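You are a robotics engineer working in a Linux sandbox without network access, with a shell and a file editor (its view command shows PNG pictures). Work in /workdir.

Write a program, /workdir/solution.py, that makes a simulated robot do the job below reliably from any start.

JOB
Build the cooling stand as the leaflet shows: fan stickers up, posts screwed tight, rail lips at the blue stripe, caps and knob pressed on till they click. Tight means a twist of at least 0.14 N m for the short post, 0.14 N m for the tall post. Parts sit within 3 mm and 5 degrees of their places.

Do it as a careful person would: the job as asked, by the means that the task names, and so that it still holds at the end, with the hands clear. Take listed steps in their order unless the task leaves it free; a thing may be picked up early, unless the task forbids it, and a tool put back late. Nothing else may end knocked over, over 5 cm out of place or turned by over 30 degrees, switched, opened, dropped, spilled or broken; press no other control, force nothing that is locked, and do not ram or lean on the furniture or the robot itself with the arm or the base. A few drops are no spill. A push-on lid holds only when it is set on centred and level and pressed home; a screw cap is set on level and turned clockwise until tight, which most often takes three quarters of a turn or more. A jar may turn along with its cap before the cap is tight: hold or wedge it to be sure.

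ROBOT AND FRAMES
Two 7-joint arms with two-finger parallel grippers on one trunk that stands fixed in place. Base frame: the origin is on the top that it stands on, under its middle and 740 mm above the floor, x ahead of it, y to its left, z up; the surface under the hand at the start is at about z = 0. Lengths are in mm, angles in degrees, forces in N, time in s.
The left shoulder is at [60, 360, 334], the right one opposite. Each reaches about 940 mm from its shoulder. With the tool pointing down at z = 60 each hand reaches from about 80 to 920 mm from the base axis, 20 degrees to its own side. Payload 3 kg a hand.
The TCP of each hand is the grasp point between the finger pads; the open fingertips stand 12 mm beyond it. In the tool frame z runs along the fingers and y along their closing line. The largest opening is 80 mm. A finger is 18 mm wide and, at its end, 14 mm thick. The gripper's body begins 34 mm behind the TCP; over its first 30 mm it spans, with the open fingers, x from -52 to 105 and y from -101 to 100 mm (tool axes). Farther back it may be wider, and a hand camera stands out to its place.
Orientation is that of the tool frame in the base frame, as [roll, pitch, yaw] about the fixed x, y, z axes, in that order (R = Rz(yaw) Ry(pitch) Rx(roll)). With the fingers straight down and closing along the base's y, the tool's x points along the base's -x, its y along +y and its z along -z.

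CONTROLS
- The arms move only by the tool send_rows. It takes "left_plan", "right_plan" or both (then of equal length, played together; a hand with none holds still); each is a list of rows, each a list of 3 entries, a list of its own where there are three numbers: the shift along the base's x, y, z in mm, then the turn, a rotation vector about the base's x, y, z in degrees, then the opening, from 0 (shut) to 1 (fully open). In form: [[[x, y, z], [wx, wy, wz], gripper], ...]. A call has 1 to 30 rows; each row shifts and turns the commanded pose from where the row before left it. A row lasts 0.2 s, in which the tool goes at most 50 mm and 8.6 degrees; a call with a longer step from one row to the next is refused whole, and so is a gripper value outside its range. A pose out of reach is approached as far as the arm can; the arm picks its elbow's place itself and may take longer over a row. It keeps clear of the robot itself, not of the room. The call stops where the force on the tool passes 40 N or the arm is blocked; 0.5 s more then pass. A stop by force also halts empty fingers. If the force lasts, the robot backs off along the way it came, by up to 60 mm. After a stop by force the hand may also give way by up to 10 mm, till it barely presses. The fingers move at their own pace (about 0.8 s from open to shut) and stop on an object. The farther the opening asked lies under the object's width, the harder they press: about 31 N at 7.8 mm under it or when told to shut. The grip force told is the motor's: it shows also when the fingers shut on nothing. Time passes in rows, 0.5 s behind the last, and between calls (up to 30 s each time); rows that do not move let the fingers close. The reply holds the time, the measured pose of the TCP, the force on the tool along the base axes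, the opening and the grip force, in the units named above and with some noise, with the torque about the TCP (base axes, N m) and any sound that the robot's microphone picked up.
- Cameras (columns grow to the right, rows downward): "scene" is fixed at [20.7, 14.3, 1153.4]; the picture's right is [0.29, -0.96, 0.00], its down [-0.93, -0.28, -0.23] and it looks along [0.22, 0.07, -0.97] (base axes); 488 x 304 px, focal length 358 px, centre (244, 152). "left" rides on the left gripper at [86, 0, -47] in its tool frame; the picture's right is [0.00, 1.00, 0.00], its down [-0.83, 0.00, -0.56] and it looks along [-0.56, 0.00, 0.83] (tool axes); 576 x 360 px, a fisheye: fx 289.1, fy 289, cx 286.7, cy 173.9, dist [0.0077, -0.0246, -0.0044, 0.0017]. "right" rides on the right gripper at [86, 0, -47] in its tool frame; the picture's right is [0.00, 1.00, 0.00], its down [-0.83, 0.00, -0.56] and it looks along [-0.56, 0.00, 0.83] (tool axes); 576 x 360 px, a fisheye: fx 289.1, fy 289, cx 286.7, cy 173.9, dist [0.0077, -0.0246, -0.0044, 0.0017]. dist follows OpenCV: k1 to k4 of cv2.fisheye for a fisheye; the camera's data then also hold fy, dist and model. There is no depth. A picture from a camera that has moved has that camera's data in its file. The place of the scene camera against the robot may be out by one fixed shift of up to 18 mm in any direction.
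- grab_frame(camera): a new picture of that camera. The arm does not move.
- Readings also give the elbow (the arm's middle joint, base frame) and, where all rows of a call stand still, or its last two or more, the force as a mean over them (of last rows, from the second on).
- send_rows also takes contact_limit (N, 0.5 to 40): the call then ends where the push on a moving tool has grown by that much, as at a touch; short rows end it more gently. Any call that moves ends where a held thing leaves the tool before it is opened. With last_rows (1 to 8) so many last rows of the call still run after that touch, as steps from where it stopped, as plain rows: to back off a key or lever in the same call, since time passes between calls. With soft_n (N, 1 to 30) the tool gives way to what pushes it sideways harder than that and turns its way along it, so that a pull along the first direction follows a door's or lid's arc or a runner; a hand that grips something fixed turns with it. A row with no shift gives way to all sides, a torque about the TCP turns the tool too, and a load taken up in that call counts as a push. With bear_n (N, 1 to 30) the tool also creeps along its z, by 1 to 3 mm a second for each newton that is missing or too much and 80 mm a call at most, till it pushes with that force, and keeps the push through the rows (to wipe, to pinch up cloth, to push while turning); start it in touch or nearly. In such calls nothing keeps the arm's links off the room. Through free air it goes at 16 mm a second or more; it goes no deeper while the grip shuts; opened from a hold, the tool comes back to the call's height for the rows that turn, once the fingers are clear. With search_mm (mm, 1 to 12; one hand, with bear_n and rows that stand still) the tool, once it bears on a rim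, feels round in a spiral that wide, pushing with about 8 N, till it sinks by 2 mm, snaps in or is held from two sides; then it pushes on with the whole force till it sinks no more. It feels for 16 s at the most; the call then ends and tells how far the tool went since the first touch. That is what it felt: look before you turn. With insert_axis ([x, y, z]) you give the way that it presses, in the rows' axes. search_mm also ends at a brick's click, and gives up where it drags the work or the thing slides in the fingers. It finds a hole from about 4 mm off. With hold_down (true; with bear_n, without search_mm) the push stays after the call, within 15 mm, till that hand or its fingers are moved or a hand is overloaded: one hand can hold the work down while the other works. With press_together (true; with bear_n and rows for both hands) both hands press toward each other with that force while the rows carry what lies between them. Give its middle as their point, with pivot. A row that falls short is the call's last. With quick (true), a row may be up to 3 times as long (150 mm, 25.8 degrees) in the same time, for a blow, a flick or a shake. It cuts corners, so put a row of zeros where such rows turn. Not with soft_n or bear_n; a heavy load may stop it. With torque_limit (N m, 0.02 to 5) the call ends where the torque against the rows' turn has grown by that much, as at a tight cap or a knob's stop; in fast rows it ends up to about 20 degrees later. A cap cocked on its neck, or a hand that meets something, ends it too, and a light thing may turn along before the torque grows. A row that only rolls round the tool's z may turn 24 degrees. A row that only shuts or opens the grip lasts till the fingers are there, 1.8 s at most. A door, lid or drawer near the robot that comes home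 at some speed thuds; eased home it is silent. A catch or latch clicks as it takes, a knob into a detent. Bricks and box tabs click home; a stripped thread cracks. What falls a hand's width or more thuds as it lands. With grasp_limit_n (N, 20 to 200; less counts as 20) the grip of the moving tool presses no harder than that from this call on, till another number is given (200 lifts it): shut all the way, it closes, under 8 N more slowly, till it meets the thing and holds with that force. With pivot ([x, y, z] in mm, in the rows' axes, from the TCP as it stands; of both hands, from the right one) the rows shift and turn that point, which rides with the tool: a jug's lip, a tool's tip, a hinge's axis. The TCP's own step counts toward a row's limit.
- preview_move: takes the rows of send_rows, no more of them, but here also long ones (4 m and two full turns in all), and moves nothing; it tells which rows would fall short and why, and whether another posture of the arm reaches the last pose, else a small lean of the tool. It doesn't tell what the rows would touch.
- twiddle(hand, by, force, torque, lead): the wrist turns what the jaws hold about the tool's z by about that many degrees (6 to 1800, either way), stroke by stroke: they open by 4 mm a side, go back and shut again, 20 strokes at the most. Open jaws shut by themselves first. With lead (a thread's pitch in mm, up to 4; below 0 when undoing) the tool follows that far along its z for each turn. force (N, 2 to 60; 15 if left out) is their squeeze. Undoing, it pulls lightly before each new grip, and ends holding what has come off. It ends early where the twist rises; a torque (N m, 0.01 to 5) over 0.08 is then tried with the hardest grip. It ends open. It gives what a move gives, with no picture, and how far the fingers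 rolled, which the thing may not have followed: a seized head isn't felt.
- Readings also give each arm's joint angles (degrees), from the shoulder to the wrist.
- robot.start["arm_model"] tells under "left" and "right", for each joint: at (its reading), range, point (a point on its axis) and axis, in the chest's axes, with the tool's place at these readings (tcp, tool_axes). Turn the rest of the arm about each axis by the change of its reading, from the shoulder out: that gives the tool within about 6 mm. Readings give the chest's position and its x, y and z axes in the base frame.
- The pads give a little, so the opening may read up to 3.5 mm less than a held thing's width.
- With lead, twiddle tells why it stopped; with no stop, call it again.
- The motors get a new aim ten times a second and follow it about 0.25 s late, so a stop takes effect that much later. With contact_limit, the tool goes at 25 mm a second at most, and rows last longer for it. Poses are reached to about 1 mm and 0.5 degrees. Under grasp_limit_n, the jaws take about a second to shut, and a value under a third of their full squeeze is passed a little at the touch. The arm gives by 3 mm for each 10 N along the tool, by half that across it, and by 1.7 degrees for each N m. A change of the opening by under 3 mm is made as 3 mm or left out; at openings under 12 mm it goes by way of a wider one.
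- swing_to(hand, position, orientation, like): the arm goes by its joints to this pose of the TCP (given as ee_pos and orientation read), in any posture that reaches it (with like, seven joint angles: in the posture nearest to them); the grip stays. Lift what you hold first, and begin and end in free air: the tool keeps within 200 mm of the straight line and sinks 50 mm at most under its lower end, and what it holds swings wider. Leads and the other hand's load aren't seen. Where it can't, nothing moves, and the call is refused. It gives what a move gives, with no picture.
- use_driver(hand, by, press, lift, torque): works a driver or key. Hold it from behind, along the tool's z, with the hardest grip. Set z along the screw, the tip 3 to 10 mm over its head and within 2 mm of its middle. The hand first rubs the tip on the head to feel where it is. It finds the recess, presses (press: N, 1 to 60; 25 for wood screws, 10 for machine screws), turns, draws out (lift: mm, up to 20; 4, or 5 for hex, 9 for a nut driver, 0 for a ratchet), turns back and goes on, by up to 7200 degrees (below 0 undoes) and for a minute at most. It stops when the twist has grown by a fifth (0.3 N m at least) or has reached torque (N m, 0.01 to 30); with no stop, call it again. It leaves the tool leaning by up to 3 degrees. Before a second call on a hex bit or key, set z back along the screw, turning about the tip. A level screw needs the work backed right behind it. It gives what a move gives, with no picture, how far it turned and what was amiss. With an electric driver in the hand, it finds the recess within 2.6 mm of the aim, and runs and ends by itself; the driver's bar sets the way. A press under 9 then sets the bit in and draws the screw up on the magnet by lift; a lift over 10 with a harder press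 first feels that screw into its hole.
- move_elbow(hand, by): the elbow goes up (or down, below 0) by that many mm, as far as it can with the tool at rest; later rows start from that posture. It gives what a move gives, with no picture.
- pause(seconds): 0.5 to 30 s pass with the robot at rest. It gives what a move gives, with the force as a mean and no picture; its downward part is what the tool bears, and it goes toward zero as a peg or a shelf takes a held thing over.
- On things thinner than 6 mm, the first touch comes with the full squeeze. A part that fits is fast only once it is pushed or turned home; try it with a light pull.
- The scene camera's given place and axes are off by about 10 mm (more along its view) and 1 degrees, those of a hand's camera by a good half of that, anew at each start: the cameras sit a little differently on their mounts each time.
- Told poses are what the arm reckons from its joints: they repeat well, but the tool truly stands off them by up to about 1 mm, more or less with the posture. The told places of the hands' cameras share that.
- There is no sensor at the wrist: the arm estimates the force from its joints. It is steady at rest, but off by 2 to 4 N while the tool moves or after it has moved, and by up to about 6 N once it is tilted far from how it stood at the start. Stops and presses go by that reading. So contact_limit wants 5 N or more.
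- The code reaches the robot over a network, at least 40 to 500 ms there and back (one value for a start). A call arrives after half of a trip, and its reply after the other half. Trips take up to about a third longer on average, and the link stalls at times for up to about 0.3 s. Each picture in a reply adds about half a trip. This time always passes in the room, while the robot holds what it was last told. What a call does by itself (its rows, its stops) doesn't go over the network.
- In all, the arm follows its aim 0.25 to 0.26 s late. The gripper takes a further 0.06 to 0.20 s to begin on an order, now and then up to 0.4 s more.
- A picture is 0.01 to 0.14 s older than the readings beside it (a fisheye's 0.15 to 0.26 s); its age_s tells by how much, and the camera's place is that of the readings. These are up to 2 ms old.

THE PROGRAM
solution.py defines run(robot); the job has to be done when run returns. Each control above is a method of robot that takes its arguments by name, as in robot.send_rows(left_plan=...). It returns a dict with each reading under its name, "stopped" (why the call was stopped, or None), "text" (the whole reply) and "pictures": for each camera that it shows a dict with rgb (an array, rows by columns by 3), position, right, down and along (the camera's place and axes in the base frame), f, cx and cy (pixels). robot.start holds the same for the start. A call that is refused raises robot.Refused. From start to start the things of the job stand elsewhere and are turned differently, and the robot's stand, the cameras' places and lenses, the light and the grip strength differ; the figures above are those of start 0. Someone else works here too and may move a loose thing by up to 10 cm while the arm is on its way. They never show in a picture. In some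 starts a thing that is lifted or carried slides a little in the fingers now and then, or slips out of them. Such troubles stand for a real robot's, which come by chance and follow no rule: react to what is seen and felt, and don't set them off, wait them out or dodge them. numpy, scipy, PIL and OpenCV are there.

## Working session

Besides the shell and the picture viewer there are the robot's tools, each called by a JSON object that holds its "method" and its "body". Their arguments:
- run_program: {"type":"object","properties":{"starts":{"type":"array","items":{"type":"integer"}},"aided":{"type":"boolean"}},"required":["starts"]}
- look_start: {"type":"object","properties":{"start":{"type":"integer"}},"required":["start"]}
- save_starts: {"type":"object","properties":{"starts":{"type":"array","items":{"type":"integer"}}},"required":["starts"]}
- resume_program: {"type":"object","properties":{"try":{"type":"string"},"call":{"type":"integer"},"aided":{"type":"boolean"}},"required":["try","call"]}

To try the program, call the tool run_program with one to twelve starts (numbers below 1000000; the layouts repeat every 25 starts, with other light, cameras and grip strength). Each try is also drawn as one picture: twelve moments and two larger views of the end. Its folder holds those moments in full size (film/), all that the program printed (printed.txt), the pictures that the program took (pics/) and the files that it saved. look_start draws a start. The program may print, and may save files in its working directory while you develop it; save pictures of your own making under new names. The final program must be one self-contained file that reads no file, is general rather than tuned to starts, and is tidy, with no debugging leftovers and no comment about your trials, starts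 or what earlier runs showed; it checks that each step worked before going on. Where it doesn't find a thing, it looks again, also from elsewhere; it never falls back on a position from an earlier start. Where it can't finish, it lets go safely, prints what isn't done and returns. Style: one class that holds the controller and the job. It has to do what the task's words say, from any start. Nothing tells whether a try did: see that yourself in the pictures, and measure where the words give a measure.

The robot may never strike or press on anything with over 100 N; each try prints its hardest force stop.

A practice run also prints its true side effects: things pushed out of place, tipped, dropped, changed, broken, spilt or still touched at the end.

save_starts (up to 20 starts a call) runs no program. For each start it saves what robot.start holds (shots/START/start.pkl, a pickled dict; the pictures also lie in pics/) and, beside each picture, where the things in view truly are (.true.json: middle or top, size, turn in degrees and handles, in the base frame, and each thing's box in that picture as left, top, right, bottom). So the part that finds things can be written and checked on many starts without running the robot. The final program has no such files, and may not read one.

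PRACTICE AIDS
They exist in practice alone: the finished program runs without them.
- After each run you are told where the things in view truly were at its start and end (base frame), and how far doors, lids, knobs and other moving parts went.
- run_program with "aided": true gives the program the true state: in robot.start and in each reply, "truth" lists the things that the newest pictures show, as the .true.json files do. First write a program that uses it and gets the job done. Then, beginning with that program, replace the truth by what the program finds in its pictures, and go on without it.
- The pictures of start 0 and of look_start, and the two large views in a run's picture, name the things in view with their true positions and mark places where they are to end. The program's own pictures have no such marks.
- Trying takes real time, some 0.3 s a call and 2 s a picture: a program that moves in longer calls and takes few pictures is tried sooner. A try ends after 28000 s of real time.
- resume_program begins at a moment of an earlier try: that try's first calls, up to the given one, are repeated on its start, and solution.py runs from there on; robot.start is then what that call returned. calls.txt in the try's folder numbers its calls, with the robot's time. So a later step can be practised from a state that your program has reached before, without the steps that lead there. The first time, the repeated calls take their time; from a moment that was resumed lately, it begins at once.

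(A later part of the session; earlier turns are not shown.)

```bash
cd /workdir && cat src/a_geometry.py src/b_parts.py
```

```text
"""Builds the laptop cooling stand in the leaflet's order: fans, guards, caps, knob, posts, rails.

Lengths are in mm and angles in degrees. A pose is a 4 x 4 matrix. A solid is (pose, half size, round): a box, or a
cylinder about its own z. A part's frame lies in the middle of its underside, as it sits in the finished stand.
"""
import heapq
import itertools
from types import SimpleNamespace as Record

import cv2
import numpy as np
from numpy.linalg import inv, norm
from scipy.optimize import least_squares
from scipy.spatial.distance import cdist
from scipy.spatial.transform import Rotation
from scipy.stats import qmc

HANDS = ('left', 'right')
OTHER = {'left': 'right', 'right': 'left'}
STILL = [(np.zeros(3), np.zeros(3))]


# ---------------------------------------------------------------------------------------------------- geometry

def turn(axis, degrees):
    """Rotation matrices about a named axis, one for each angle."""
    angle = np.radians(np.asarray(degrees, float))
    i, j, k = np.roll([0, 1, 2], -'xyz'.index(axis))
    matrix = np.zeros(angle.shape + (3, 3))
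    matrix[..., i, i] = 1
    matrix[..., j, j] = matrix[..., k, k] = np.cos(angle)
    matrix[..., k, j] = np.sin(angle)
    matrix[..., j, k] = -np.sin(angle)
    return matrix


def frame(origin=(0, 0, 0), yaw=0, pitch=0, roll=0):
    pose = np.eye(4)
    pose[:3, :3] = turn('z', yaw) @ turn('y', pitch) @ turn('x', roll)
    pose[:3, 3] = origin
    return pose


def tool_frame(origin, yaw, tilt=0):
    """A tool pose with the fingers down. At yaw 0 its camera looks along +x; a positive tilt raises the camera."""
    return frame(origin, yaw, tilt + 180)


def carry(pose, points):
    return np.asarray(points, float) @ pose[:3, :3].T + pose[:3, 3]


def nudged(pose, shift, spin=(0, 0, 0)):
    """The pose shifted along the base axes and turned about its own origin by a rotation vector."""
    result = pose.copy()
    result[:3, :3] = cv2.Rodrigues(np.radians(spin))[0] @ pose[:3, :3]
    result[:3, 3] += shift
    return result


def raised(pose, height):
    return nudged(pose, (0, 0, height))


def backed(tool, length):
    """The tool pose drawn back as steeply as it can without moving along its closing line."""
    way = np.array([0, 0, 1]) - tool[2, 1] * tool[:3, 1]
    return nudged(tool, length * way / norm(way))


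def difference(start, end):
    """The shift and the rotation vector that lead from one pose to another."""
    return end[:3, 3] - start[:3, 3], Rotation.from_matrix(end[:3, :3] @ start[:3, :3].T).as_rotvec(degrees=True)


def heading(vector):
    return np.degrees(np.arctan2(vector[1], vector[0]))


def box(length, width, bottom, top, x=0, y=0):
    return frame((x, y, (bottom + top) / 2)), np.array([length, width, top - bottom]) / 2, False


def rod(diameter, bottom, top, x=0, y=0):
    return box(diameter, diameter, bottom, top, x, y)[:2] + (True,)


def placed(solids, pose):
    return [(pose @ own, half, is_round) for own, half, is_round in solids]


def in_solids(solids, points):
    """The points in each solid's own frame, and the solids' half sizes."""
    poses = np.array([solid[0] for solid in solids])
    axes = poses[:, :3, :3].transpose(1, 0, 2).reshape(3, -1)
    local = (points @ axes).reshape(points.shape[:-1] + (len(solids), 3))
    return local - np.einsum('ni,nij->nj', poses[:, :3, 3], poses[:, :3, :3]), np.array([solid[1] for solid in solids])


def distance(solids, points):
    """Signed distance from each point to the nearest solid."""
    if not solids:
        return np.full(points.shape[:-1], np.inf)
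    local, half = in_solids(solids, points)
    is_round = np.array([solid[2] for solid in solids])
    x, y, z = np.moveaxis(np.abs(local), -1, 0)
    a, c = np.where(is_round, np.sqrt(x * x + y * y), x) - half[:, 0], z - half[:, 2]
    b = np.where(is_round, -np.inf, y - half[:, 1])
    outside = np.sqrt(np.maximum(a, 0) ** 2 + np.maximum(b, 0) ** 2 + np.maximum(c, 0) ** 2)
    return (outside + np.minimum(np.maximum(np.maximum(a, b), c), 0)).min(-1)


def entries(solids, eye, points, margin=0.0):
    """At what share of the way from the eye to each point the line enters each solid, grown by the margin."""
    local, half = in_solids(solids, points)
    start, half = in_solids(solids, eye)[0], half + margin
    way = local - start + 1e-9
    is_round = np.array([solid[2] for solid in solids])
    near, far = (-np.sign(way) * half - start) / way, (np.sign(way) * half - start) / way
    a, b = (way[..., :2] ** 2).sum(-1), (way[..., :2] * start[:, :2]).sum(-1)
    square = b * b - a * ((start[:, :2] ** 2).sum(-1) - half[:, 0] ** 2)
    root = np.sign(square) * np.sqrt(np.abs(square))
    enter = np.where(is_round, (-b - root) / a, np.maximum(near[..., 0], near[..., 1]))
    leave = np.where(is_round, (-b + root) / a, np.minimum(far[..., 0], far[..., 1]))
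    enter, leave = np.maximum(np.maximum(enter, near[..., 2]), 0), np.minimum(leave, far[..., 2])
    return np.where(enter < leave, enter, np.inf)


def hidden(solids, eye, points, margin=0.0):
    """Which of the points the solids hide from the eye."""
    if not solids or not len(points):
        return np.zeros(len(points), bool)
    return (entries(solids, eye, points, margin) < 1).any(-1)


def corners(solid):
    """Points whose convex hull is the solid."""
    pose, half, is_round = solid
    angle = np.radians(np.arange(0, 360, 18))
    ring = np.c_[np.cos(angle), np.sin(angle)] if is_round else np.array([(1, 1), (-1, 1), (-1, -1), (1, -1)])
    return carry(pose, np.vstack([np.c_[ring, np.full(len(ring), side)] for side in (-1, 1)]) * half)


def spheres(*rows):
    """Rows of (xs, ys, zs, radius), each spread over all its combinations, as an array of x, y, z, radius."""
    return np.array([spot for row in rows for spot in itertools.product(*map(np.atleast_1d, row))], float)


# ---------------------------------------------------------------------------------------------------- the robot

SHOULDER = np.array([60.0, -360.0, 334.0])          # of the right arm; the left arm is its mirror image
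MIRROR = np.array([1.0, -1.0, 1.0])
LINK_TWIST = (0, -90, 90, 90, -90, 90, 90)
LINK_OFFSET = np.array([[0, 0, 0], [0, 0, 0], [0, -316, 0], [82.5, 0, 0], [-82.5, 384, 0], [0, 0, 0], [88, 0, 0]])
JOINT_SIGN, JOINT_ZERO = np.array([1, 1, 1, -1, 1, -1, 1]), np.array([0, 0, 0, 0, 0, 180, 45])
TOOL_LENGTH, TOOL_TURN = 207, turn('z', 135)
HOME = np.array([0.0, -35.0, 0.0, 140.0, 0.0, 75.0, 0.0])
WAITING = np.array([25.0, -12.0, 0.0, 152.0, 0.0, 40.0])
LINK_SPHERES = (
    spheres((0, (-80, -30), 0, 58)),
    spheres((0, 0, (30, 80), 58), (0, (-70, -130, -190), 0, 60)),
    spheres((0, 0, -70, 60), (82, (20, 60), 0, 56)),
    spheres((0, 0, (20, 60), 56), (-82, (60, 110), 0, 58)),
    spheres((0, 0, -220, 55), (0, 52, -175, 45), (0, 85, (-125, -70), 36), (0, (30, 80), 0, 52)),
    spheres((0, 0, 9, 52), (88, (-20, 35), 0, 50)))
ARM_RADII = np.concatenate([link[:, 3] for link in LINK_SPHERES])
ARM_LINKS = np.concatenate([np.full(len(link), i) for i, link in enumerate(LINK_SPHERES)])
HAND_BODY = spheres(((-13, 13), np.linspace(-95, 95, 14), -41, 11), (0, np.linspace(-78, 78, 6), (-64, -88), 31),
                    (92, 0, -66, 22), (55, 0, -83, 14), (-47, (-11, 11), (-51, -76), 8),
                    (0, 0, (-135, -170), 49), (0, (-68, 68), -130, 28))
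CAMERA_STAND = [rod(116, 0, 58), rod(60, 0, 90), box(190, 60, 82, 101, -26),
                (frame((-4, 0, 100), 0, -10) @ frame((0, 0, 450)), np.array([20, 20, 450.0]), True)]
ARM_BASE = {hand: [box(166, 190, 0, 30, -11, y), box(154, 150, 0, 140, -17, y), rod(150, 0, 145, 60, y),
                   rod(122, 0, 395, 60, y)] for hand, y in zip(HANDS, (360, -360))}
BASE_COLUMNS = [rod(150, 0, 145, 60, y) for y in (360, -360)]


def link_turn(index, angle):
    return turn('x', LINK_TWIST[index]) @ turn('z', angle)


def arm_frames(hand, joints):
    """Origins and axes of the seven links and of the tool, for one posture or many."""
    angles = np.asarray(joints) * JOINT_SIGN + JOINT_ZERO
    origin, axes, links = SHOULDER + np.zeros(angles.shape[:-1] + (3,)), np.eye(3), []
    for i in range(7):
        origin, axes = origin + axes @ LINK_OFFSET[i], axes @ link_turn(i, angles[..., i])
        links.append((origin, axes))
    side = MIRROR if hand == 'left' else np.ones(3)
    links.append((origin + axes[..., 2] * TOOL_LENGTH, axes @ TOOL_TURN * side))
    return [(origin * side, axes * side[:, None]) for origin, axes in links]


def tool_pose(hand, joints):
    pose = np.eye(4)
    pose[:3, 3], pose[:3, :3] = arm_frames(hand, joints)[-1]
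    return pose


def on_link(link, points):
    origin, axes = link
    return points[:, :3] @ np.swapaxes(axes, -1, -2) + origin[..., None, :]


def arm_points(links):
    return np.concatenate([on_link(link, shape) for link, shape in zip(links, LINK_SPHERES)], axis=-2)


def arm_spheres(hand, joints):
    """Middles and radii of spheres that cover an arm and its open hand."""
    links, shape = arm_frames(hand, joints), np.vstack([HAND_BODY, spheres((0, (-40, 40), -10, 28))])
    return np.vstack([arm_points(links), on_link(links[-1], shape)]), np.r_[ARM_RADII, shape[:, 3]]


def parked(hand, spot):
    """A posture in which an arm leaves the most room for the other one to work at a spot."""
    away = spot[:2] * (MIRROR[:2] if hand == 'left' else 1) - SHOULDER[:2]
    if norm(away) > 340:
        return np.array([-15.0 if hand == 'left' else 0.0, -55, 0, 120, 0, 90, 0])
    bearing = 15 * np.round(heading(away) / 15)
    if hand == 'left' and bearing > 50:
        return np.array([bearing - 180, -10, 0, 110, 0, 80, 0])
    return np.array([np.clip(bearing, -15, 45 if hand == 'left' else 15), -65, 0, 110, 0, 90, 0])


def sphere_gap(points, radii, others, other_radii):
    """The least gap between each set of spheres and one other set."""
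    gaps = cdist(points.reshape(-1, 3), others) - other_radii
    return (gaps.min(1).reshape(points.shape[:-1]) - radii).min(-1)


def finger_points(opening):
    """Small spheres over both fingers."""
    one = spheres(((-9, 0, 9), (0, 7, 14), (12, 3), 1), ((-9, 9), (0, 15), -6, 1), ((-4, 4), (15, 20), (-17, -27), 7.5))
    one[:, 1] += opening / 2
    return np.vstack([one, one * [1, -1, 1, 1]])


def finger_solids(opening):
    """What the hand hides from its own camera."""
    return [box(46, 206, -110, -33)] + [solid for side in (-1, 1) for solid in (
        box(18, 15, -8, 12, 0, side * (opening / 2 + 7.5)), box(22, 20, -22, -4, 0, side * (opening / 2 + 15)),
        box(22, 16, -34, -20, 0, side * (opening / 2 + 20)))]


def postures(hand, pose, limits, step=4.0):
    """The joint angles that give a tool pose, for a spread of angles of the last joint."""
    side = MIRROR if hand == 'left' else np.ones(3)
    tcp, axes = pose[:3, 3] * side, pose[:3, :3] * side * side[:, None]
    in_plane = heading(tcp - SHOULDER) - heading(axes[:, 1]) + 90
    last = np.arange(limits[6, 0] + (in_plane - limits[6, 0]) % step, limits[6, 1], step) + JOINT_ZERO[6]
    a7, branch = np.tile(last, 2), np.repeat([1, -1], len(last))
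    link6 = axes @ TOOL_TURN.T @ link_turn(6, a7).transpose(0, 2, 1)
    wrist = tcp - TOOL_LENGTH * axes[:, 2] - link6 @ LINK_OFFSET[6] - SHOULDER
    upper, fore = np.hypot(316, 82.5), np.hypot(384, 82.5)
    with np.errstate(invalid='ignore'):
        elbow = np.arccos((upper ** 2 + fore ** 2 - (wrist ** 2).sum(1)) / (2 * upper * fore))
        a4 = np.degrees(elbow + np.arctan2(316, 82.5) + np.arctan2(384, 82.5)) - 360
        in4 = np.array([82.5, 0, 316]) @ link_turn(3, a4) + LINK_OFFSET[4]
        in6 = np.einsum('ni,nij->nj', wrist, link6)
        a6 = np.degrees(np.arctan2(in6[:, 0], in6[:, 1]) + branch * np.arccos(in4[:, 1] / norm(in6[:, :2], axis=1)))
    link5 = link6 @ link_turn(5, a6).transpose(0, 2, 1)
    in5 = np.einsum('ni,nij->nj', wrist, link5) * np.sign(in4[:, :1])
    a5 = np.degrees(np.arctan2(-in5[:, 1], in5[:, 0]))
    link3 = link5 @ (link_turn(3, a4) @ link_turn(4, a5)).transpose(0, 2, 1)
    found = []
    for s in (1, -1):
        a1, a3 = np.arctan2(s * link3[:, 1, 2], s * link3[:, 0, 2]), np.arctan2(s * link3[:, 2, 1], -s * link3[:, 2, 0])
        shoulder = np.degrees([a1, s * np.arccos(np.clip(link3[:, 2, 2], -1, 1)), a3])
        found.append((np.c_[shoulder.T, a4, a5, a6 % 360, a7] - JOINT_ZERO) * JOINT_SIGN)
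    found = np.vstack(found)
    return found[((found > limits[:, 0] + 3) & (found < limits[:, 1] - 3)).all(1)]


# ---------------------------------------------------------------------------------------------------- the parts

BEVEL = np.array([0.11, 0.11, 0.27])                # by this much the outline of a round part falls short of its size


def outline(solid):
    """Samples of a solid's edges: rows of point, direction and the normals of the two faces that meet there."""
    pose, half, is_round = solid
    if is_round:
        half = half - BEVEL
        angle = np.radians(np.arange(0, 361, 6 if half[0] > 4 else 15))
        ring = half[0] * np.c_[np.cos(angle), np.sin(angle), 0 * angle]
    else:
        ring = np.array([(1, 1, 0), (-1, 1, 0), (-1, -1, 0), (1, -1, 0), (1, 1, 0)]) * half
    up = np.array([0, 0, 1.0])
    faces = np.cross(np.diff(ring, axis=0), up)
    rows = []
    for i, face in enumerate(faces):
        rows += [segment(ring[i] + side * half[2] * up, ring[i + 1] + side * half[2] * up, side * up, face)
                 for side in (-1, 1)]
        rows.append(segment(ring[i] - half[2] * up, ring[i] + half[2] * up, faces[i - 1], face, 1.5))
    rows = np.concatenate(rows) @ pose[:3, :3].T
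    rows[:, 0] += pose[:3, 3]
    return rows


def segment(start, end, face=(0, 0, 1), other=(0, 0, 0), spacing=3.0):
    """Edge samples along a line. Without a second face it is a mark, seen wherever its face is."""
    start, way = np.array(start, float), np.subtract(end, start)
    count = int(np.ceil(norm(way) / spacing))
    return np.array([(start + way * (i + 0.5) / count, way / norm(way), face, other) for i in range(count)], float)


def path(points, face=(0, 0, 1)):
    return np.concatenate([segment(start, end, face) for start, end in zip(points, points[1:])])


def circle(radius, x, y, z, up=1):
    """Edge samples round a hole or a mark in a face that looks up or down."""
    angle = np.linspace(0, 2 * np.pi, int(12 + 2 * radius), endpoint=False)
    return np.array([((x + radius * np.cos(a), y + radius * np.sin(a), z), (-np.sin(a), np.cos(a), 0), (0, 0, up),
                      (0, 0, 0)) for a in angle])


def inside(solid):
    """Points spread through a solid."""
    pose, half, is_round = solid
    spots = np.array(list(itertools.product(*[np.linspace(-0.6, 0.6, int(np.clip(size / 3, 3, 7))) for size in half])))
    return carry(pose, spots * half)


def skin(solids, count=120):
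    """Points spread evenly over the surface of some solids: rows of point and normal."""
    hull = np.vstack([corners(solid) for solid in solids])
    points = qmc.scale(qmc.Halton(3, seed=0).random(6000), hull.min(0) - 1, hull.max(0) + 1)
    points = points[np.abs(distance(solids, points)) < 0.4][:count]
    normals = [10 * (distance(solids, points + step) - distance(solids, points - step)) for step in np.eye(3) / 20]
    return np.stack([points, np.transpose(normals)], axis=1)


def model(colours, solids, marks=(), alike=360, hold=14, badge=0.0, least_up=-2.0, upended=(0, 0, -1)):
    """A kind of part. It looks alike after a turn by `alike`; `hold` is the TCP's height in a grip from above.

    `badge` is the radius of a sticker or hole that tells its top from its underside. Without one, it counts as turned
    over once the upward share of its z is below `least_up`. `upended` points up when it rests upside down.
    """
    outlines = [outline(solid) for solid in solids]
    edges = np.concatenate(outlines + list(marks))
    owner = np.concatenate([np.full(len(rows), i) for i, rows in enumerate(outlines)] + [np.zeros(len(rows)) for rows in marks])
    facing = edges[:, 2:] @ Rotation.random(50, 0).apply([0, 0, 1]).T > 0
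    cores = np.array([solids[0][0][:3, 3]] + [carry(pose, (0, 0, -half[2] / 2)) for pose, half, _ in solids[1:]])
    return Record(cores=cores, colours=colours.split(), solids=solids, size=2 * solids[0][1], round=solids[0][2], edges=edges, owner=owner,
                  shown=(facing[:, 0] != facing[:, 1]).mean(), body=np.vstack([inside(solid) for solid in solids]),
                  hull=np.vstack([corners(solid) for solid in solids]), skin=skin(solids), turns=np.arange(0, 360, alike),
                  hold=hold, badge=badge, least_up=least_up, upended=np.array(upended))


def corner_holes(z, up=1):
    return [circle(2.5, x, y, z, up) for x in (-20, 20) for y in (-20, 20)]


def rail_holes(z, up=1):
    return [circle(4.75, x, 0, z, up) for x in (-STUD_X, STUD_X)]


def post(colour, length):
    return model(colour, [rod(25, 0, length), rod(7.5, length, length + 9)], [circle(3.15, 0, 0, 0, -1)], 15, length - 5, least_up=-0.7)


PLATE_TOP, PIN_TOP, STUD_TOP, SHAFT_TOP = 24, 54, 34, 37
FAN_X, STUD_X, STUD_Y = (-75, 0, 75), 128, 72
PINS = [(x + side * 20, side * 20) for x in FAN_X for side in (-1, 1)]
STUDS = [(x, y) for y in (-STUD_Y, STUD_Y) for x in (-STUD_X, STUD_X)]
STRIPE = [(-100, -93, 24), (100, -93, 24), (100, -85, 24), (-100, -85, 24), (-100, -93, 24)]
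RIM = [(-149.6, -94.6, 23.8), (149.6, -94.6, 23.8), (149.6, 94.6, 23.8), (-149.6, 94.6, 23.8), (-149.6, -94.6, 23.8)]
MODELS = {
    'plate': model('grey', [box(300, 190, 18, PLATE_TOP)], [circle(22, x, 0, 24) for x in FAN_X] + [path(STRIPE), path(RIM)]),
    'fan': model('black orange', [box(50, 50, 0, 15)],
                 [circle(9, 0, 0, 15), circle(23, 0, 0, 15)] + corner_holes(15) + corner_holes(0, -1), 90, badge=9),
    'guard': model('grey', [box(50, 50, 0, 8)], [circle(22.5, 0, 0, 8)] + corner_holes(8) + corner_holes(0, -1), 90, least_up=0),
    'cap': model('red', [rod(12, 0, 13)], [circle(1.9, 0, 0, 0, -1)], 15, badge=1.9),
    'knob': model('orange', [rod(20, 0, 16)], [circle(3, 0, 0, 0, -1)], 15, badge=3),
    'short post': post('blue', 42),
    'tall post': post('black', 66),
    'lipped rail': model('blue', [box(290, 24, 0, 14), box(36, 4, 14, 28, -90, -10), box(36, 4, 14, 28, 90, -10)],
                         rail_holes(14) + rail_holes(0, -1), upended=(0, -0.574, -0.819)),
    'plain rail': model('black', [box(290, 24, 0, 14)], rail_holes(14) + rail_holes(0, -1), 180, least_up=0),
}
PLATE_PARTS = ([rod(4, PLATE_TOP, PIN_TOP, *spot) for spot in PINS] + [rod(6, PLATE_TOP, SHAFT_TOP, STUD_X, 0)]
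               + [rod(6, PLATE_TOP, STUD_TOP, *spot) for spot in STUDS])
PLATE_MARKS = [box(204, 12, 23, 24.2, 0, -89)] + [rod(44, 23, 24.2, x) for x in FAN_X]
LEAFLET_BULK = [(frame(roll=60) @ frame((0, 153, -30)), np.array([215, 157, 35.0]), False), box(430, 125, 0, 220, 0, 160)]
FINGER_ROOM, HOVER = 5, 60
TILTS = ((0,), (15, -15), (30, -30), (45,), (55, -32))
EASY_TILTS = sum(TILTS[:3], ())
RAKES = [frame((-12, 0, 0), side) @ frame((-4, 0, 1.8), 0, -slope) @ frame((145, 0, 0), end)      # a rail, ready to push along x
         for side in (-90, 90) for slope in (18, 30) for end in (0, 180)]
FLIPS = ((-32, 58), (50, -40), (-25, 48))           # tilts of the hand that turn a part onto its next face
STROKE = range(15, 121, 15)
TIGHT, STEPS, DOWN = 0.14, 40, [0, 0, -1]


def seats():
    """The places on the plate in the leaflet's order, each with the height of what the part is threaded onto."""
    rows = ([('fan', (x, 0, 24), PIN_TOP) for x in FAN_X] + [('guard', (x, 0, 39), PIN_TOP) for x in FAN_X]
            + [('cap', (x, y, 47), PIN_TOP) for x, y in PINS] + [('knob', (STUD_X, 0, 25.5), SHAFT_TOP)]
            + [('short post' if y < 0 else 'tall post', (x, y, 24), STUD_TOP) for x, y in STUDS]
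            + [('lipped rail', (0, -STUD_Y, 66), 75), ('plain rail', (0, STUD_Y, 90), 99)])
    return [Record(kind=kind, pose=frame(spot), depth=top - spot[2], lift=max(top, PIN_TOP) - spot[2] + 30,
                   proud=6.5 if 'post' in kind else 3.5 if kind in ('cap', 'knob') else 2.5,
                   screwed='post' in kind, pressed=kind in ('cap', 'knob'), part=None, done=False)
            for kind, spot, top in rows]


def resting_poses(kind):
    """For each way in which a part may lie, its poses at all headings, with its middle over the origin."""
    model = MODELS[kind]
    step = 2 if model.size[0] > 100 else 15
    groups = [[frame(yaw=yaw) for yaw in range(0, min(360 // len(model.turns), 180), step)]]
    if 'post' in kind:
        groups.append([frame(yaw=yaw, pitch=90) for yaw in range(0, 360, step)])
    return [[nudged(pose, -middle(model, pose)) for pose in poses] for poses in groups]


def upright(pose):
    return pose[2, 2] > 0.9


def middle(model, pose):
    return (pose @ model.solids[0][0])[:3, 3]


def apart(part, model, pose):
    """How far a model at a pose is from the middle of a part."""
    return distance(placed(model.solids, pose), middle(part.model, part.pose)[None])[0]


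def resting(model, pose, floor=0.0):
    """The pose lowered onto a level surface."""
    return raised(pose, floor + 0.3 - carry(pose, model.hull)[:, 2].min())


def footing(model, pose):
    """The direction in the part's frame that points up once it has toppled to rest, and how near it is to a tipping point."""
    up = pose[2, :3]
    axes = np.array([up * [1, 1, 0] + 1e-9, up * [0, 0, 1] + 1e-9]) if model.round else np.diag(up + 1e-9)
    loads = norm(axes / model.size, axis=1)
    best, second = np.argsort(-loads)[:2]
    up = model.upended if axes[best, 2] < 0 else axes[best]
    return up / norm(up), loads[second] / loads[best]


def levelled(model, pose):
    """The pose turned about the part's middle, as it would topple."""
    up = pose[:3, :3] @ footing(model, pose)[0]
    axis = np.cross(up, (0, 0, 1))
    spin = axis * np.degrees(np.arctan2(norm(axis), up[2])) / (norm(axis) + 1e-12)
    return altered(pose, np.r_[0, 0, 0, spin], frame(middle(model, pose)))


def lean_of(model, pose):
    return norm(difference(pose, levelled(model, pose))[1])


def overturned(model, pose):
    return altered(pose, (0, 0, 0, 180, 0, 0), pose @ model.solids[0][0])


def settled(model, pose):
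    """The pose in which the part comes to rest when it is let go on the table."""
    return resting(model, levelled(model, pose))


def stands(model, pose):
    return upright(levelled(model, pose))


def headroom(tilt):
    """How high over a level surface the TCP of a tilted hand has to stay."""
    return np.interp(tilt, (-45, -32, -15, 0, 15, 45, 52, 60), (33.5, 17.3, 16, 14, 16, 17, 18.5, 24))


def tilt_of(tool):
    return np.degrees(np.arctan2(tool[2, 0], -tool[2, 2]))


def release_pose(rest, grip):
    """The part's pose when it is let go: at rest, unless the hand cannot come down that far."""
    tool = rest @ grip
    return raised(rest, max(headroom(tilt_of(tool)) - tool[2, 3], 0))


def span(model, grip):
    """How wide the part is between the fingers."""
    return np.ptp(carry(inv(grip), model.hull)[:, 1])


def pairs_of(tilts):
    """Tilts for taking a part and for setting it down the same way up."""
    return [(tilt, tilt) for tilt in tilts]


def facings(model, pose):
    """The headings along which a part at rest can be taken or pushed."""
    level = abs(pose[2, 2]) > 0.7
    return heading(pose[:, 0 if level else 2]) + np.arange(0, 360, 15 if model.round and level else 90)


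def swept(model, pose, shift):
    """Points on a part's edges, at steps along a straight way."""
    return carry(pose, model.edges[::3, 0]) + np.linspace(0, shift, 13)[:, None]


def grips(model, pose, tilt, after, twist=0, offset=0, rise=0, lean=0):
    """Tool poses in the part's frame that take it with one tilt to its faces and can set it down with another.

    In a tight spot the grip may be twisted, offset by a share of the way to the part's end, higher, or lean sideways.
    """
    pose = settled(model, pose)
    hull, side, level = carry(pose, model.hull), np.sign(after - tilt), abs(pose[2, 2]) > 0.7
    centre, floor, top = middle(model, pose), hull[:, 2].min(), hull[:, 2].max()
    height = floor + rise + max(model.hold if upright(pose) else centre[2] - floor, headroom(tilt))
    if height - 14.5 > (centre[2] - 3 if model.round and not level else top - 5):
        return []
    yaws, half = facings(model, pose) + twist, model.size[0 if level else 2] / 2
    if side and not level:
        yaws = [yaws[1 + side]]
    along = -side * np.clip(headroom(after) + 1 - half, 0, half - 1)
    if not side and tilt in TILTS[-1]:
        along = np.sign(tilt) * min(0.72 * min(half, model.size[0] / 2) + 1, 19)
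    found = []
    for yaw in yaws:
        ahead = turn('z', yaw)[:, 0]
        tool = tool_frame(np.r_[centre[:2], height] + (along + offset * np.ptp(hull @ ahead) / 2) * ahead, yaw, tilt)
        tool = nudged(tool, (0, 0, 0), lean * ahead)
        across = carry(inv(tool), hull)[:, 1]
        if np.ptp(across) < 76 and (distance(placed(model.solids, pose), carry(tool, HAND_BODY[:, :3]))
                                    > HAND_BODY[:, 3] + 2).all():
            found.append(inv(pose) @ tool @ frame((0, (across.min() + across.max()) / 2, 0)))
    return [grip for grip in found if not side or lands_well(model, grip, after)]


def odd_grips(model, pose, lanes):
    """Sets of (twist, offset, rise, lean) for a part that the usual grips do not reach, the mildest first.

    A small part may also be taken square to the headings of some narrow lanes.
    """
    square, small = model.size[0] > 100 or (model.round and upright(pose)), model.size.max() <= 20
    twists = [0] if square else [0, 15, -15, 30, -30, 45] if small else [0, 15, -15]
    twists += [(lane - facings(model, pose)[0] + 45) % 90 - 45 for lane in lanes if small]
    offsets = np.linspace(-0.7, 0.7, 7) * (1.25 if lanes and small else 1)
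    leans = [(0, 0), (1.4, 0), (4.5, 8), (4.5, -8)] + [(0, lean) for lean in (-40, -20, 20, 40) if lean_of(model, pose) > 12]
    changes = [(twist, offset, *lean) for twist in twists for offset in offsets for lean in leans]
    oddness = np.round(np.abs(changes) @ (1 / 30, 4, 1 / 2, 1 / 20))
    return [np.array(changes)[oddness == step] for step in np.unique(oddness)]


def fingertips(yaw, tilt):
    """The shut hand, ready to push along x."""
    tool, points = tool_frame((0, 0, headroom(tilt)), yaw, tilt), finger_points(0)
    return nudged(tool, (-carry(tool, points[points[:, 3] == 1, :3])[:, 0].max(), 0, 0))


def push_of(part, pose, yaw, length, height, lead, cost):
    """A push along a heading, at some height, that begins a little way behind the part."""
    way = frame((*middle(part.model, pose)[:2], height), yaw)
    back = carry(inv(way) @ pose, corners(part.model.solids[0]) if height else part.model.hull)[:, 0].min()
    return Record(part=part, behind=way @ frame((back - lead, 0, 0)), lead=lead * way[:3, 0], cost=cost + lead / 20,
                  shift=(length + lead) * way[:3, 0])


def lands_well(model, grip, tilt):
    """Whether a part that is let go from a tilted hand has only a little way to fall, and no doubt which way."""
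    rest = resting(model, tool_frame((0, 0, 0), 0, tilt) @ inv(grip))
    fall = release_pose(rest, grip)[2, 3] - rest[2, 3]
    return footing(model, rest)[1] < 0.5 and fall < 7 and middle(model, rest)[2] < 40
```

```bash
cd /workdir && cat src/d_motion.py
```

```text
class Trouble(Exception):
    """A step could not be carried out."""


class StandBuilder:
    """Drives both arms, keeps track of where things are, and builds the stand."""

    def __init__(self, robot):
        self.robot = robot
        self.now = dict(robot.start)
        self.limits = np.array(robot.start['arm_model']['right']['range'])
        self.jaws = dict.fromkeys(HANDS, 1.0)
        self.held = dict.fromkeys(HANDS)
        self.free_air = dict.fromkeys(HANDS, 0.0)       # the height from which each hand last came straight down
        self.lens, self.mount, self.tint = {}, {}, {}   # each camera's told place in its hand, its error, its table tint
        self.plate = self.leaflet = None
        self.edges = LEAST_EDGES
        self.seats = seats()
        self.parts, self.clutter = [], []
        self.lost = []                                  # where parts were last seen that have to be looked for
        self.surveys, self.surveyed = 0, False
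        self.clicked = False
        self.stances = {}
        self.chance = np.random.default_rng(0)
        self.shunned, self.taken_spots = [], []

    # ------------------------------------------------------------------------------------------ readings and rows

    def pose(self, hand):
        roll, pitch, yaw = self.now[hand + '_orientation']
        return frame(self.now[hand + '_ee_pos'], yaw, pitch, roll)

    def joints(self, hand):
        return np.array(self.now[hand + '_joint angles'])

    def opening(self, hand):
        return self.now[hand + '_gripper_width']

    def note(self, reply):
        """Takes in the robot's reply to a move. Tells whether the move ran to its end."""
        self.now = reply
        self.clicked |= 'snap' in reply['text'].partition('heard')[2].partition('\n')[0]
        for hand, part in self.held.items():
            if part and (self.opening(hand) < part.width - 6 or 'left the tool' in reply['text']):
                self.held[hand], part.pose = None, self.pose(hand) @ part.grasp
                self.lose(part, f'slipped out of the {hand} hand', [FAR])
        return not reply['stopped'] and 'out of reach' not in reply['text']

    def lose(self, part, why, reaches=(NEAR, FAR)):
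        """Gives up the present step, since the part has to be looked for."""
        self.forget(part, reaches)
        raise Trouble(f'the {part.kind} {why}')

    def forget(self, part, reaches=(NEAR, FAR)):
        """Notes that a part has to be looked for, within each of the reaches in turn."""
        self.parts = [other for other in self.parts if other is not part]
        self.lost.append(Record(kind=part.kind, spot=middle(part.model, part.pose), reaches=reaches))
        for seat in self.seats:
            if seat.part is part:
                seat.part, seat.done = None, False

    def plan(self, hand, rows):
        return {hand + '_plan': [[shift.tolist(), spin.tolist(), self.jaws[hand]] for shift, spin in rows]}

    def send(self, hand, rows, **options):
        """Plays rows of (shift, spin). Tells whether nothing stopped them."""
        return all(self.note(self.robot.send_rows(**self.plan(hand, rows[i:i + 30]), **options))
                   for i in range(0, len(rows), 30))

    def rows_to(self, hand, goal, step):
        shift, spin = difference(self.pose(hand), goal)
        count = int(max(1, np.ceil(norm(shift) / step), np.ceil(norm(spin) / 8)))
        return [(shift / count, spin / count)] * count

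    def glide(self, hand, goal, tries=1):
        """Goes straight to a pose through free air, and corrects while the measured pose is off."""
        for _ in range(tries):
            if not self.send(hand, self.rows_to(hand, goal, 20) + STILL):
                raise Trouble(f'the {hand} hand was held up')
            if norm((goal - self.pose(hand))[:2, 3]) < 0.45:
                return

    def lower(self, hand, goal, step):
        """Feels its way down to a pose. Gives the height by which the hand stays above it."""
        for _ in range(3):
            before = self.pose(hand)[2, 3]
            if self.send(hand, self.rows_to(hand, goal, step) + STILL, contact_limit=10):
                break
            if before - self.pose(hand)[2, 3] < 1.5:
                break
        return self.pose(hand)[2, 3] - goal[2, 3]

    def rise(self, hand):
        """Draws the hand back up into free air."""
        pose, way = self.pose(hand), raised if self.held[hand] else backed
        height, self.free_air[hand] = self.free_air[hand] - pose[2, 3], 0
        if height > 5:
            self.send(hand, self.rows_to(hand, way(pose, height), 15) + STILL)

    def allows(self, hand, rows):
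        """Whether the robot can play the rows in full."""
        return 'fall short' not in self.robot.preview_move(**self.plan(hand, rows))['text']

    def grip(self, hand, width):
        self.jaws[hand] = float(np.clip(width / 80, 0, 1))
        self.send(hand, STILL)

    # ------------------------------------------------------------------------------------------ keeping clear

    def room(self):
        """The walls and the leaflet. Until the leaflet is found, the whole back of the table counts as taken."""
        walls = [box(3000, 200, 0, 2000, 0, self.edges[0] - 145), box(200, 3000, 0, 2000, 890)]
        if self.leaflet is not None:
            return walls + placed(LEAFLET_BULK, self.leaflet)
        return walls + [solid for y in (-400, 0, 400) for solid in placed(LEAFLET_BULK, frame((470, y, 0), -90))]

    def fixtures(self):
        return self.room() + CAMERA_STAND + ARM_BASE['left'] + ARM_BASE['right']

    def things(self, without=()):
        """The plate and the parts that are not in a hand."""
        solids = [solid for part in self.parts if not any(part is other for other in (*without, *self.held.values()))
                  for solid in placed(part.model.solids, part.pose)]
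        if self.plate is not None:
            solids += placed(MODELS['plate'].solids + PLATE_PARTS, self.plate)
        return solids + self.clutter

    def arm_gap(self, hand, links, other_joints):
        """How far the arm's links stay from the room, from the robot and from the things on the table."""
        points = arm_points(links)
        far = ARM_LINKS >= 3
        heights = points[..., 2] - ARM_RADII
        gaps = [(distance(self.room() + CAMERA_STAND + ARM_BASE[OTHER[hand]], points) - ARM_RADII).min(-1),
                (distance(ARM_BASE[hand], points[:, far]) - ARM_RADII[far]).min(-1), heights.min(-1) - 30,
                (distance([BASE_COLUMNS[hand == 'left']], points) - ARM_RADII).min(-1) - 22,
                sphere_gap(points, ARM_RADII, *arm_spheres(OTHER[hand], other_joints)) - 10]
        if heights.min() < 140:
            gaps.append((distance(self.things(), points[:, far]) - ARM_RADII[far]).min(-1))
        return np.minimum.reduce(gaps)

    def self_gap(self, links, shape):
        """How far the wrist, the hand and its load stay from the shoulder and the upper arm."""
        points = arm_points(links)
        outer = np.concatenate([points[:, -5:], on_link(links[-1], shape)], axis=1)
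        inner = ARM_LINKS <= 1
        gaps = norm(outer[:, :, None] - points[:, None, inner], axis=-1) - ARM_RADII[inner]
        return (gaps.min(2) - np.r_[ARM_RADII[-5:] + (22, 22, 0, 0, 0), shape[:, 3]]).min(1) - 8

    def fixed_gap(self, points, radii, without=()):
        """How far spheres stay from the things, the room and the robot's bases, which bulge out over their feet."""
        bulge = np.where(radii > 4, radii + 28, 22 * ramp(points[..., 2], 15, 60))
        return np.minimum.reduce([distance(self.things(without), points) - radii, distance(BASE_COLUMNS, points) - bulge,
                                  distance(self.fixtures(), points) - radii - 4]).min(-1)

    def hand_gap(self, hand, points, radii, other_joints, without=()):
        """How far spheres on the hand stay from everything but the table."""
        return np.minimum(self.fixed_gap(points, radii, without),
                          sphere_gap(points, radii, *arm_spheres(OTHER[hand], other_joints)) - 10)

    def strain(self, hand, joints):
        """What speaks against each posture: joints near their ends, an elbow swung out, a singular arm, little room."""
        links = arm_frames(hand, joints)
        gap = np.minimum(self.arm_gap(hand, links, parked(OTHER[hand], links[-1][0][0])),
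                         self.self_gap(links, HAND_BODY[-7:]))
        spare = np.minimum(joints - self.limits[:, 0], self.limits[:, 1] - joints)
        jacobian = np.stack([np.c_[np.cross(axes[..., 2], links[-1][0] - origin) / 300, axes[..., 2]]
                             for origin, axes in links[:7]], axis=1)
        weakest = np.linalg.svd(jacobian, compute_uv=False)[:, -1]
        cost = ((np.maximum(25 - spare, 0) / 12) ** 2).sum(1) + (0.15 / weakest) ** 2 + (joints[:, 2] / 70) ** 2 \
            + (joints[:, 4] / 130) ** 2 + (np.maximum(45 - gap, 0) / 25) ** 2
        return np.where(gap > 5, cost, np.inf)

    def reach(self, hand, poses):
        """The cost of a straight run through the poses, and the postures in which it best begins and ends."""
        first = track = cost = None
        for pose in poses:
            joints = postures(hand, pose, self.limits)
            if not len(joints):
                return np.inf, None
            strain = self.strain(hand, joints)
            if first is None:
                first, track, cost = joints, joints, strain
                continue
            jumps = cdist(track, joints)
            nearest = jumps.argmin(1)
            track, cost = joints[nearest], np.maximum(cost, strain[nearest]) + (jumps.min(1) / 50) ** 4
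        best = (cost + norm(first - self.joints(hand), axis=1) / (50 if self.held[hand] else 500)).argmin()
        return (cost[best], np.array([first[best], track[best]])) if cost[best] < 25 else (np.inf, None)

    def way_gaps(self, hand, joints, other=None):
        """The least gap of arm, hand and load in each of the postures."""
        shape = np.vstack([HAND_BODY, finger_points(self.opening(hand))[::2]])
        part = self.held[hand]
        if part is not None:
            edge = part.model.edges[:, 0]
            load = carry(part.grasp, edge[np.linspace(0, len(edge) - 1, 60).astype(int)])
            shape = np.vstack([shape, np.c_[load, np.full(len(load), 2)]])
        links = arm_frames(hand, joints)
        points, other = on_link(links[-1], shape), self.joints(OTHER[hand]) if other is None else other
        return np.minimum.reduce([self.arm_gap(hand, links, other) + 10, self.self_gap(links, shape) + 10,
                                  self.hand_gap(hand, points, shape[:, 3], other),
                                  (points[..., 2] - shape[:, 3]).min(1) - 10])

    def way_is_clear(self, hand, start, end):
        """Whether a swing of all joints from one posture to another keeps clear; near its ends it may be as tight."""
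        joints = np.linspace(start, end, int(np.abs(end - start).max() / 4) + 3)
        gaps, share = self.way_gaps(hand, joints), np.linspace(0, 1, len(joints))
        wanted = np.minimum(22, np.minimum(gaps[0] + 60 * share, gaps[-1] + 60 * (1 - share)) - 6)
        return bool((gaps >= np.maximum(wanted, min(gaps[0], gaps[-1], 2) - 1)).all())

    def stops(self, hand, start, goal):
        """Postures that a way may pass through: over its ends and its line, drawn back, and scattered between."""
        ends, wishes = [tool_pose(hand, start), tool_pose(hand, goal)], []
        for pose, joints in zip(ends, (start, goal)):
            outward = (pose[:3, 3] - SHOULDER * (MIRROR if hand == 'left' else 1)) * [1, 1, 0]
            shifts = [out * outward / norm(outward) + [0, 0, up]
                      for out, up in ((0, 35), (0, 70), (0, 180), (60, 40), (130, 130), (-110, 110))]
            wishes += [(nudged(pose, shift), joints) for shift in shifts]
        shift, spin = difference(*ends)
        for share, out, up in itertools.product((0.25, 0.5, 0.75), (0, 90), (15, 50)):
            wishes.append((nudged(ends[0], share * shift + [out, 0, up], share * spin), start + share * (goal - start)))
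        options = [(postures(hand, pose, self.limits), joints) for pose, joints in wishes]
        stops = [found[norm(found - joints, axis=1).argmin()] for found, joints in options if len(found)]
        drawn = [np.r_[np.clip(mix[0] + mix[2], -20, 50), HOME[1:6], mix[6]] for mix in np.linspace(start, goal, 3)]
        drawn += [np.r_[end[0], np.clip(end[1], -60, -10), end[2], 125, end[4], 80, end[6]] for end in (start, goal)]
        stops += drawn + [(stop + end) / 2 for stop in drawn for end in (start, goal)]
        yield stops
        chance = np.random.default_rng(0)
        scattered = np.array(stops)[chance.integers(len(stops), size=80)] + chance.normal(0, 20, (80, 7))
        yield stops + list(np.clip(scattered, self.limits[:, 0] + 6, self.limits[:, 1] - 6))

    def route(self, hand, goal):
        """Postures that lead to the goal by clear swings, or None. A part is carried low where there is a choice."""
        start = self.joints(hand)
        if not self.held[hand] and self.way_is_clear(hand, start, goal):
            return [goal]
        wanted = np.clip(self.way_gaps(hand, np.array([start, goal])).min(), 12, 25)
        for stops in self.stops(hand, start, goal):
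            stops = np.vstack([start, goal, np.array(stops)[self.way_gaps(hand, np.array(stops)) >= wanted]])
            queue, done = [(0.0, 0.0, [0])], set()
            while queue:
                _, length, way = heapq.heappop(queue)
                if way[-1] in done or (len(way) > 1 and not self.way_is_clear(hand, *stops[way[-2:]])):
                    continue
                if way[-1] == 1:
                    return stops[way[1:]]
                done.add(way[-1])
                peaks = arm_frames(hand, np.linspace(stops[way[-1]], stops, 5))[-1][0][..., 2].max(0)
                lengths = length + 15 + norm(stops - stops[way[-1]], axis=1) * (np.maximum(peaks / 130, 1) ** 2
                                                                                if self.held[hand] else 1)
                for i in set(range(len(stops))) - done:
                    heapq.heappush(queue, (lengths[i] + 1.3 * norm(stops[i] - goal) + 15 * (i != 1), lengths[i], way + [i]))
        return None

    def swing(self, hand, goal, splits=3):
        """Swings to a posture; in halves where the tool would stray, or where the robot would choose another posture."""
        start, pose = self.joints(hand), tool_pose(hand, goal)
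        links = arm_frames(hand, np.linspace(start, goal, 13))
        elbow, wrist, tcp = links[3][0], links[5][0], links[-1][0]
        stray = norm(tcp - np.linspace(tcp[0], tcp[-1], 13), axis=1).max()
        sinks = tcp[:, 2].min() < min(tcp[0, 2], tcp[-1, 2]) - 30 or elbow[-1, 2] < min(elbow[0, 2] - 40, wrist[-1, 2] + 30)
        if not splits or (stray < 130 and not sinks):
            angles = Rotation.from_matrix(pose[:3, :3]).as_euler('xyz', degrees=True)
            try:
                reply = self.robot.swing_to(hand=hand, position=pose[:3, 3].tolist(), orientation=angles.tolist(),
                                            like=goal.tolist())
            except self.robot.Refused:
                if not splits:
                    return self.glide(hand, pose)
            else:
                if not self.note(reply) or norm(arm_frames(hand, self.joints(hand))[3][0] - elbow[-1]) > 70:
                    raise Trouble(f'the {hand} arm did not reach its posture')
                return
        self.swing(hand, (start + goal) / 2, splits - 1)
        self.swing(hand, goal, splits - 1)

    def follow(self, hand, goal):
        way = self.route(hand, goal)
        if way is None:
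            raise Trouble(f'the {hand} arm finds no clear way')
        for stop in way:
            self.swing(hand, stop)

    def make_way(self, hand, track, later=()):
        """Parks the other arm so that it leaves room for some postures, and if it can for later ones as well."""
        def room(rest, postures):
            return min(sphere_gap(*arm_spheres(hand, joints), *arm_spheres(other, rest)) for joints in postures)

        other, both = OTHER[hand], [*track, *later]
        rests = [parked(other, tool_pose(hand, joints)[:3, 3]) for joints in both]
        enough = min(room(rests[0], track) - 2, 50)
        rests = [self.joints(other)] * bool(self.pose(other)[2, 3] > 450) + rests
        rest = max((rest for rest in rests if room(rest, track) > enough), key=lambda rest: min(room(rest, both), 50))
        if np.abs(self.joints(other) - rest).max() > 4:
            if self.route(other, rest) is None:
                self.follow(hand, np.r_[WAITING, self.joints(hand)[6]])
            self.follow(other, rest)

    def travel(self, hand, track, later=()):
        """Takes the other arm out of the way, then swings to the first of some postures."""
        self.make_way(hand, track, later)
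        self.follow(hand, track[0])

    def visit(self, hand, poses):
        """Travels to the easiest of the poses. Tells whether one could be reached."""
        options = [self.reach(hand, [pose]) for pose in poses]
        for _, track in sorted((option for option in options if option[1] is not None), key=lambda o: o[0]):
            if self.way_gaps(hand, track, parked(OTHER[hand], tool_pose(hand, track[0])[:3, 3]))[0] > 15:
                try:
                    self.travel(hand, track)
                    return True
                except Trouble:
                    continue
        return False
```

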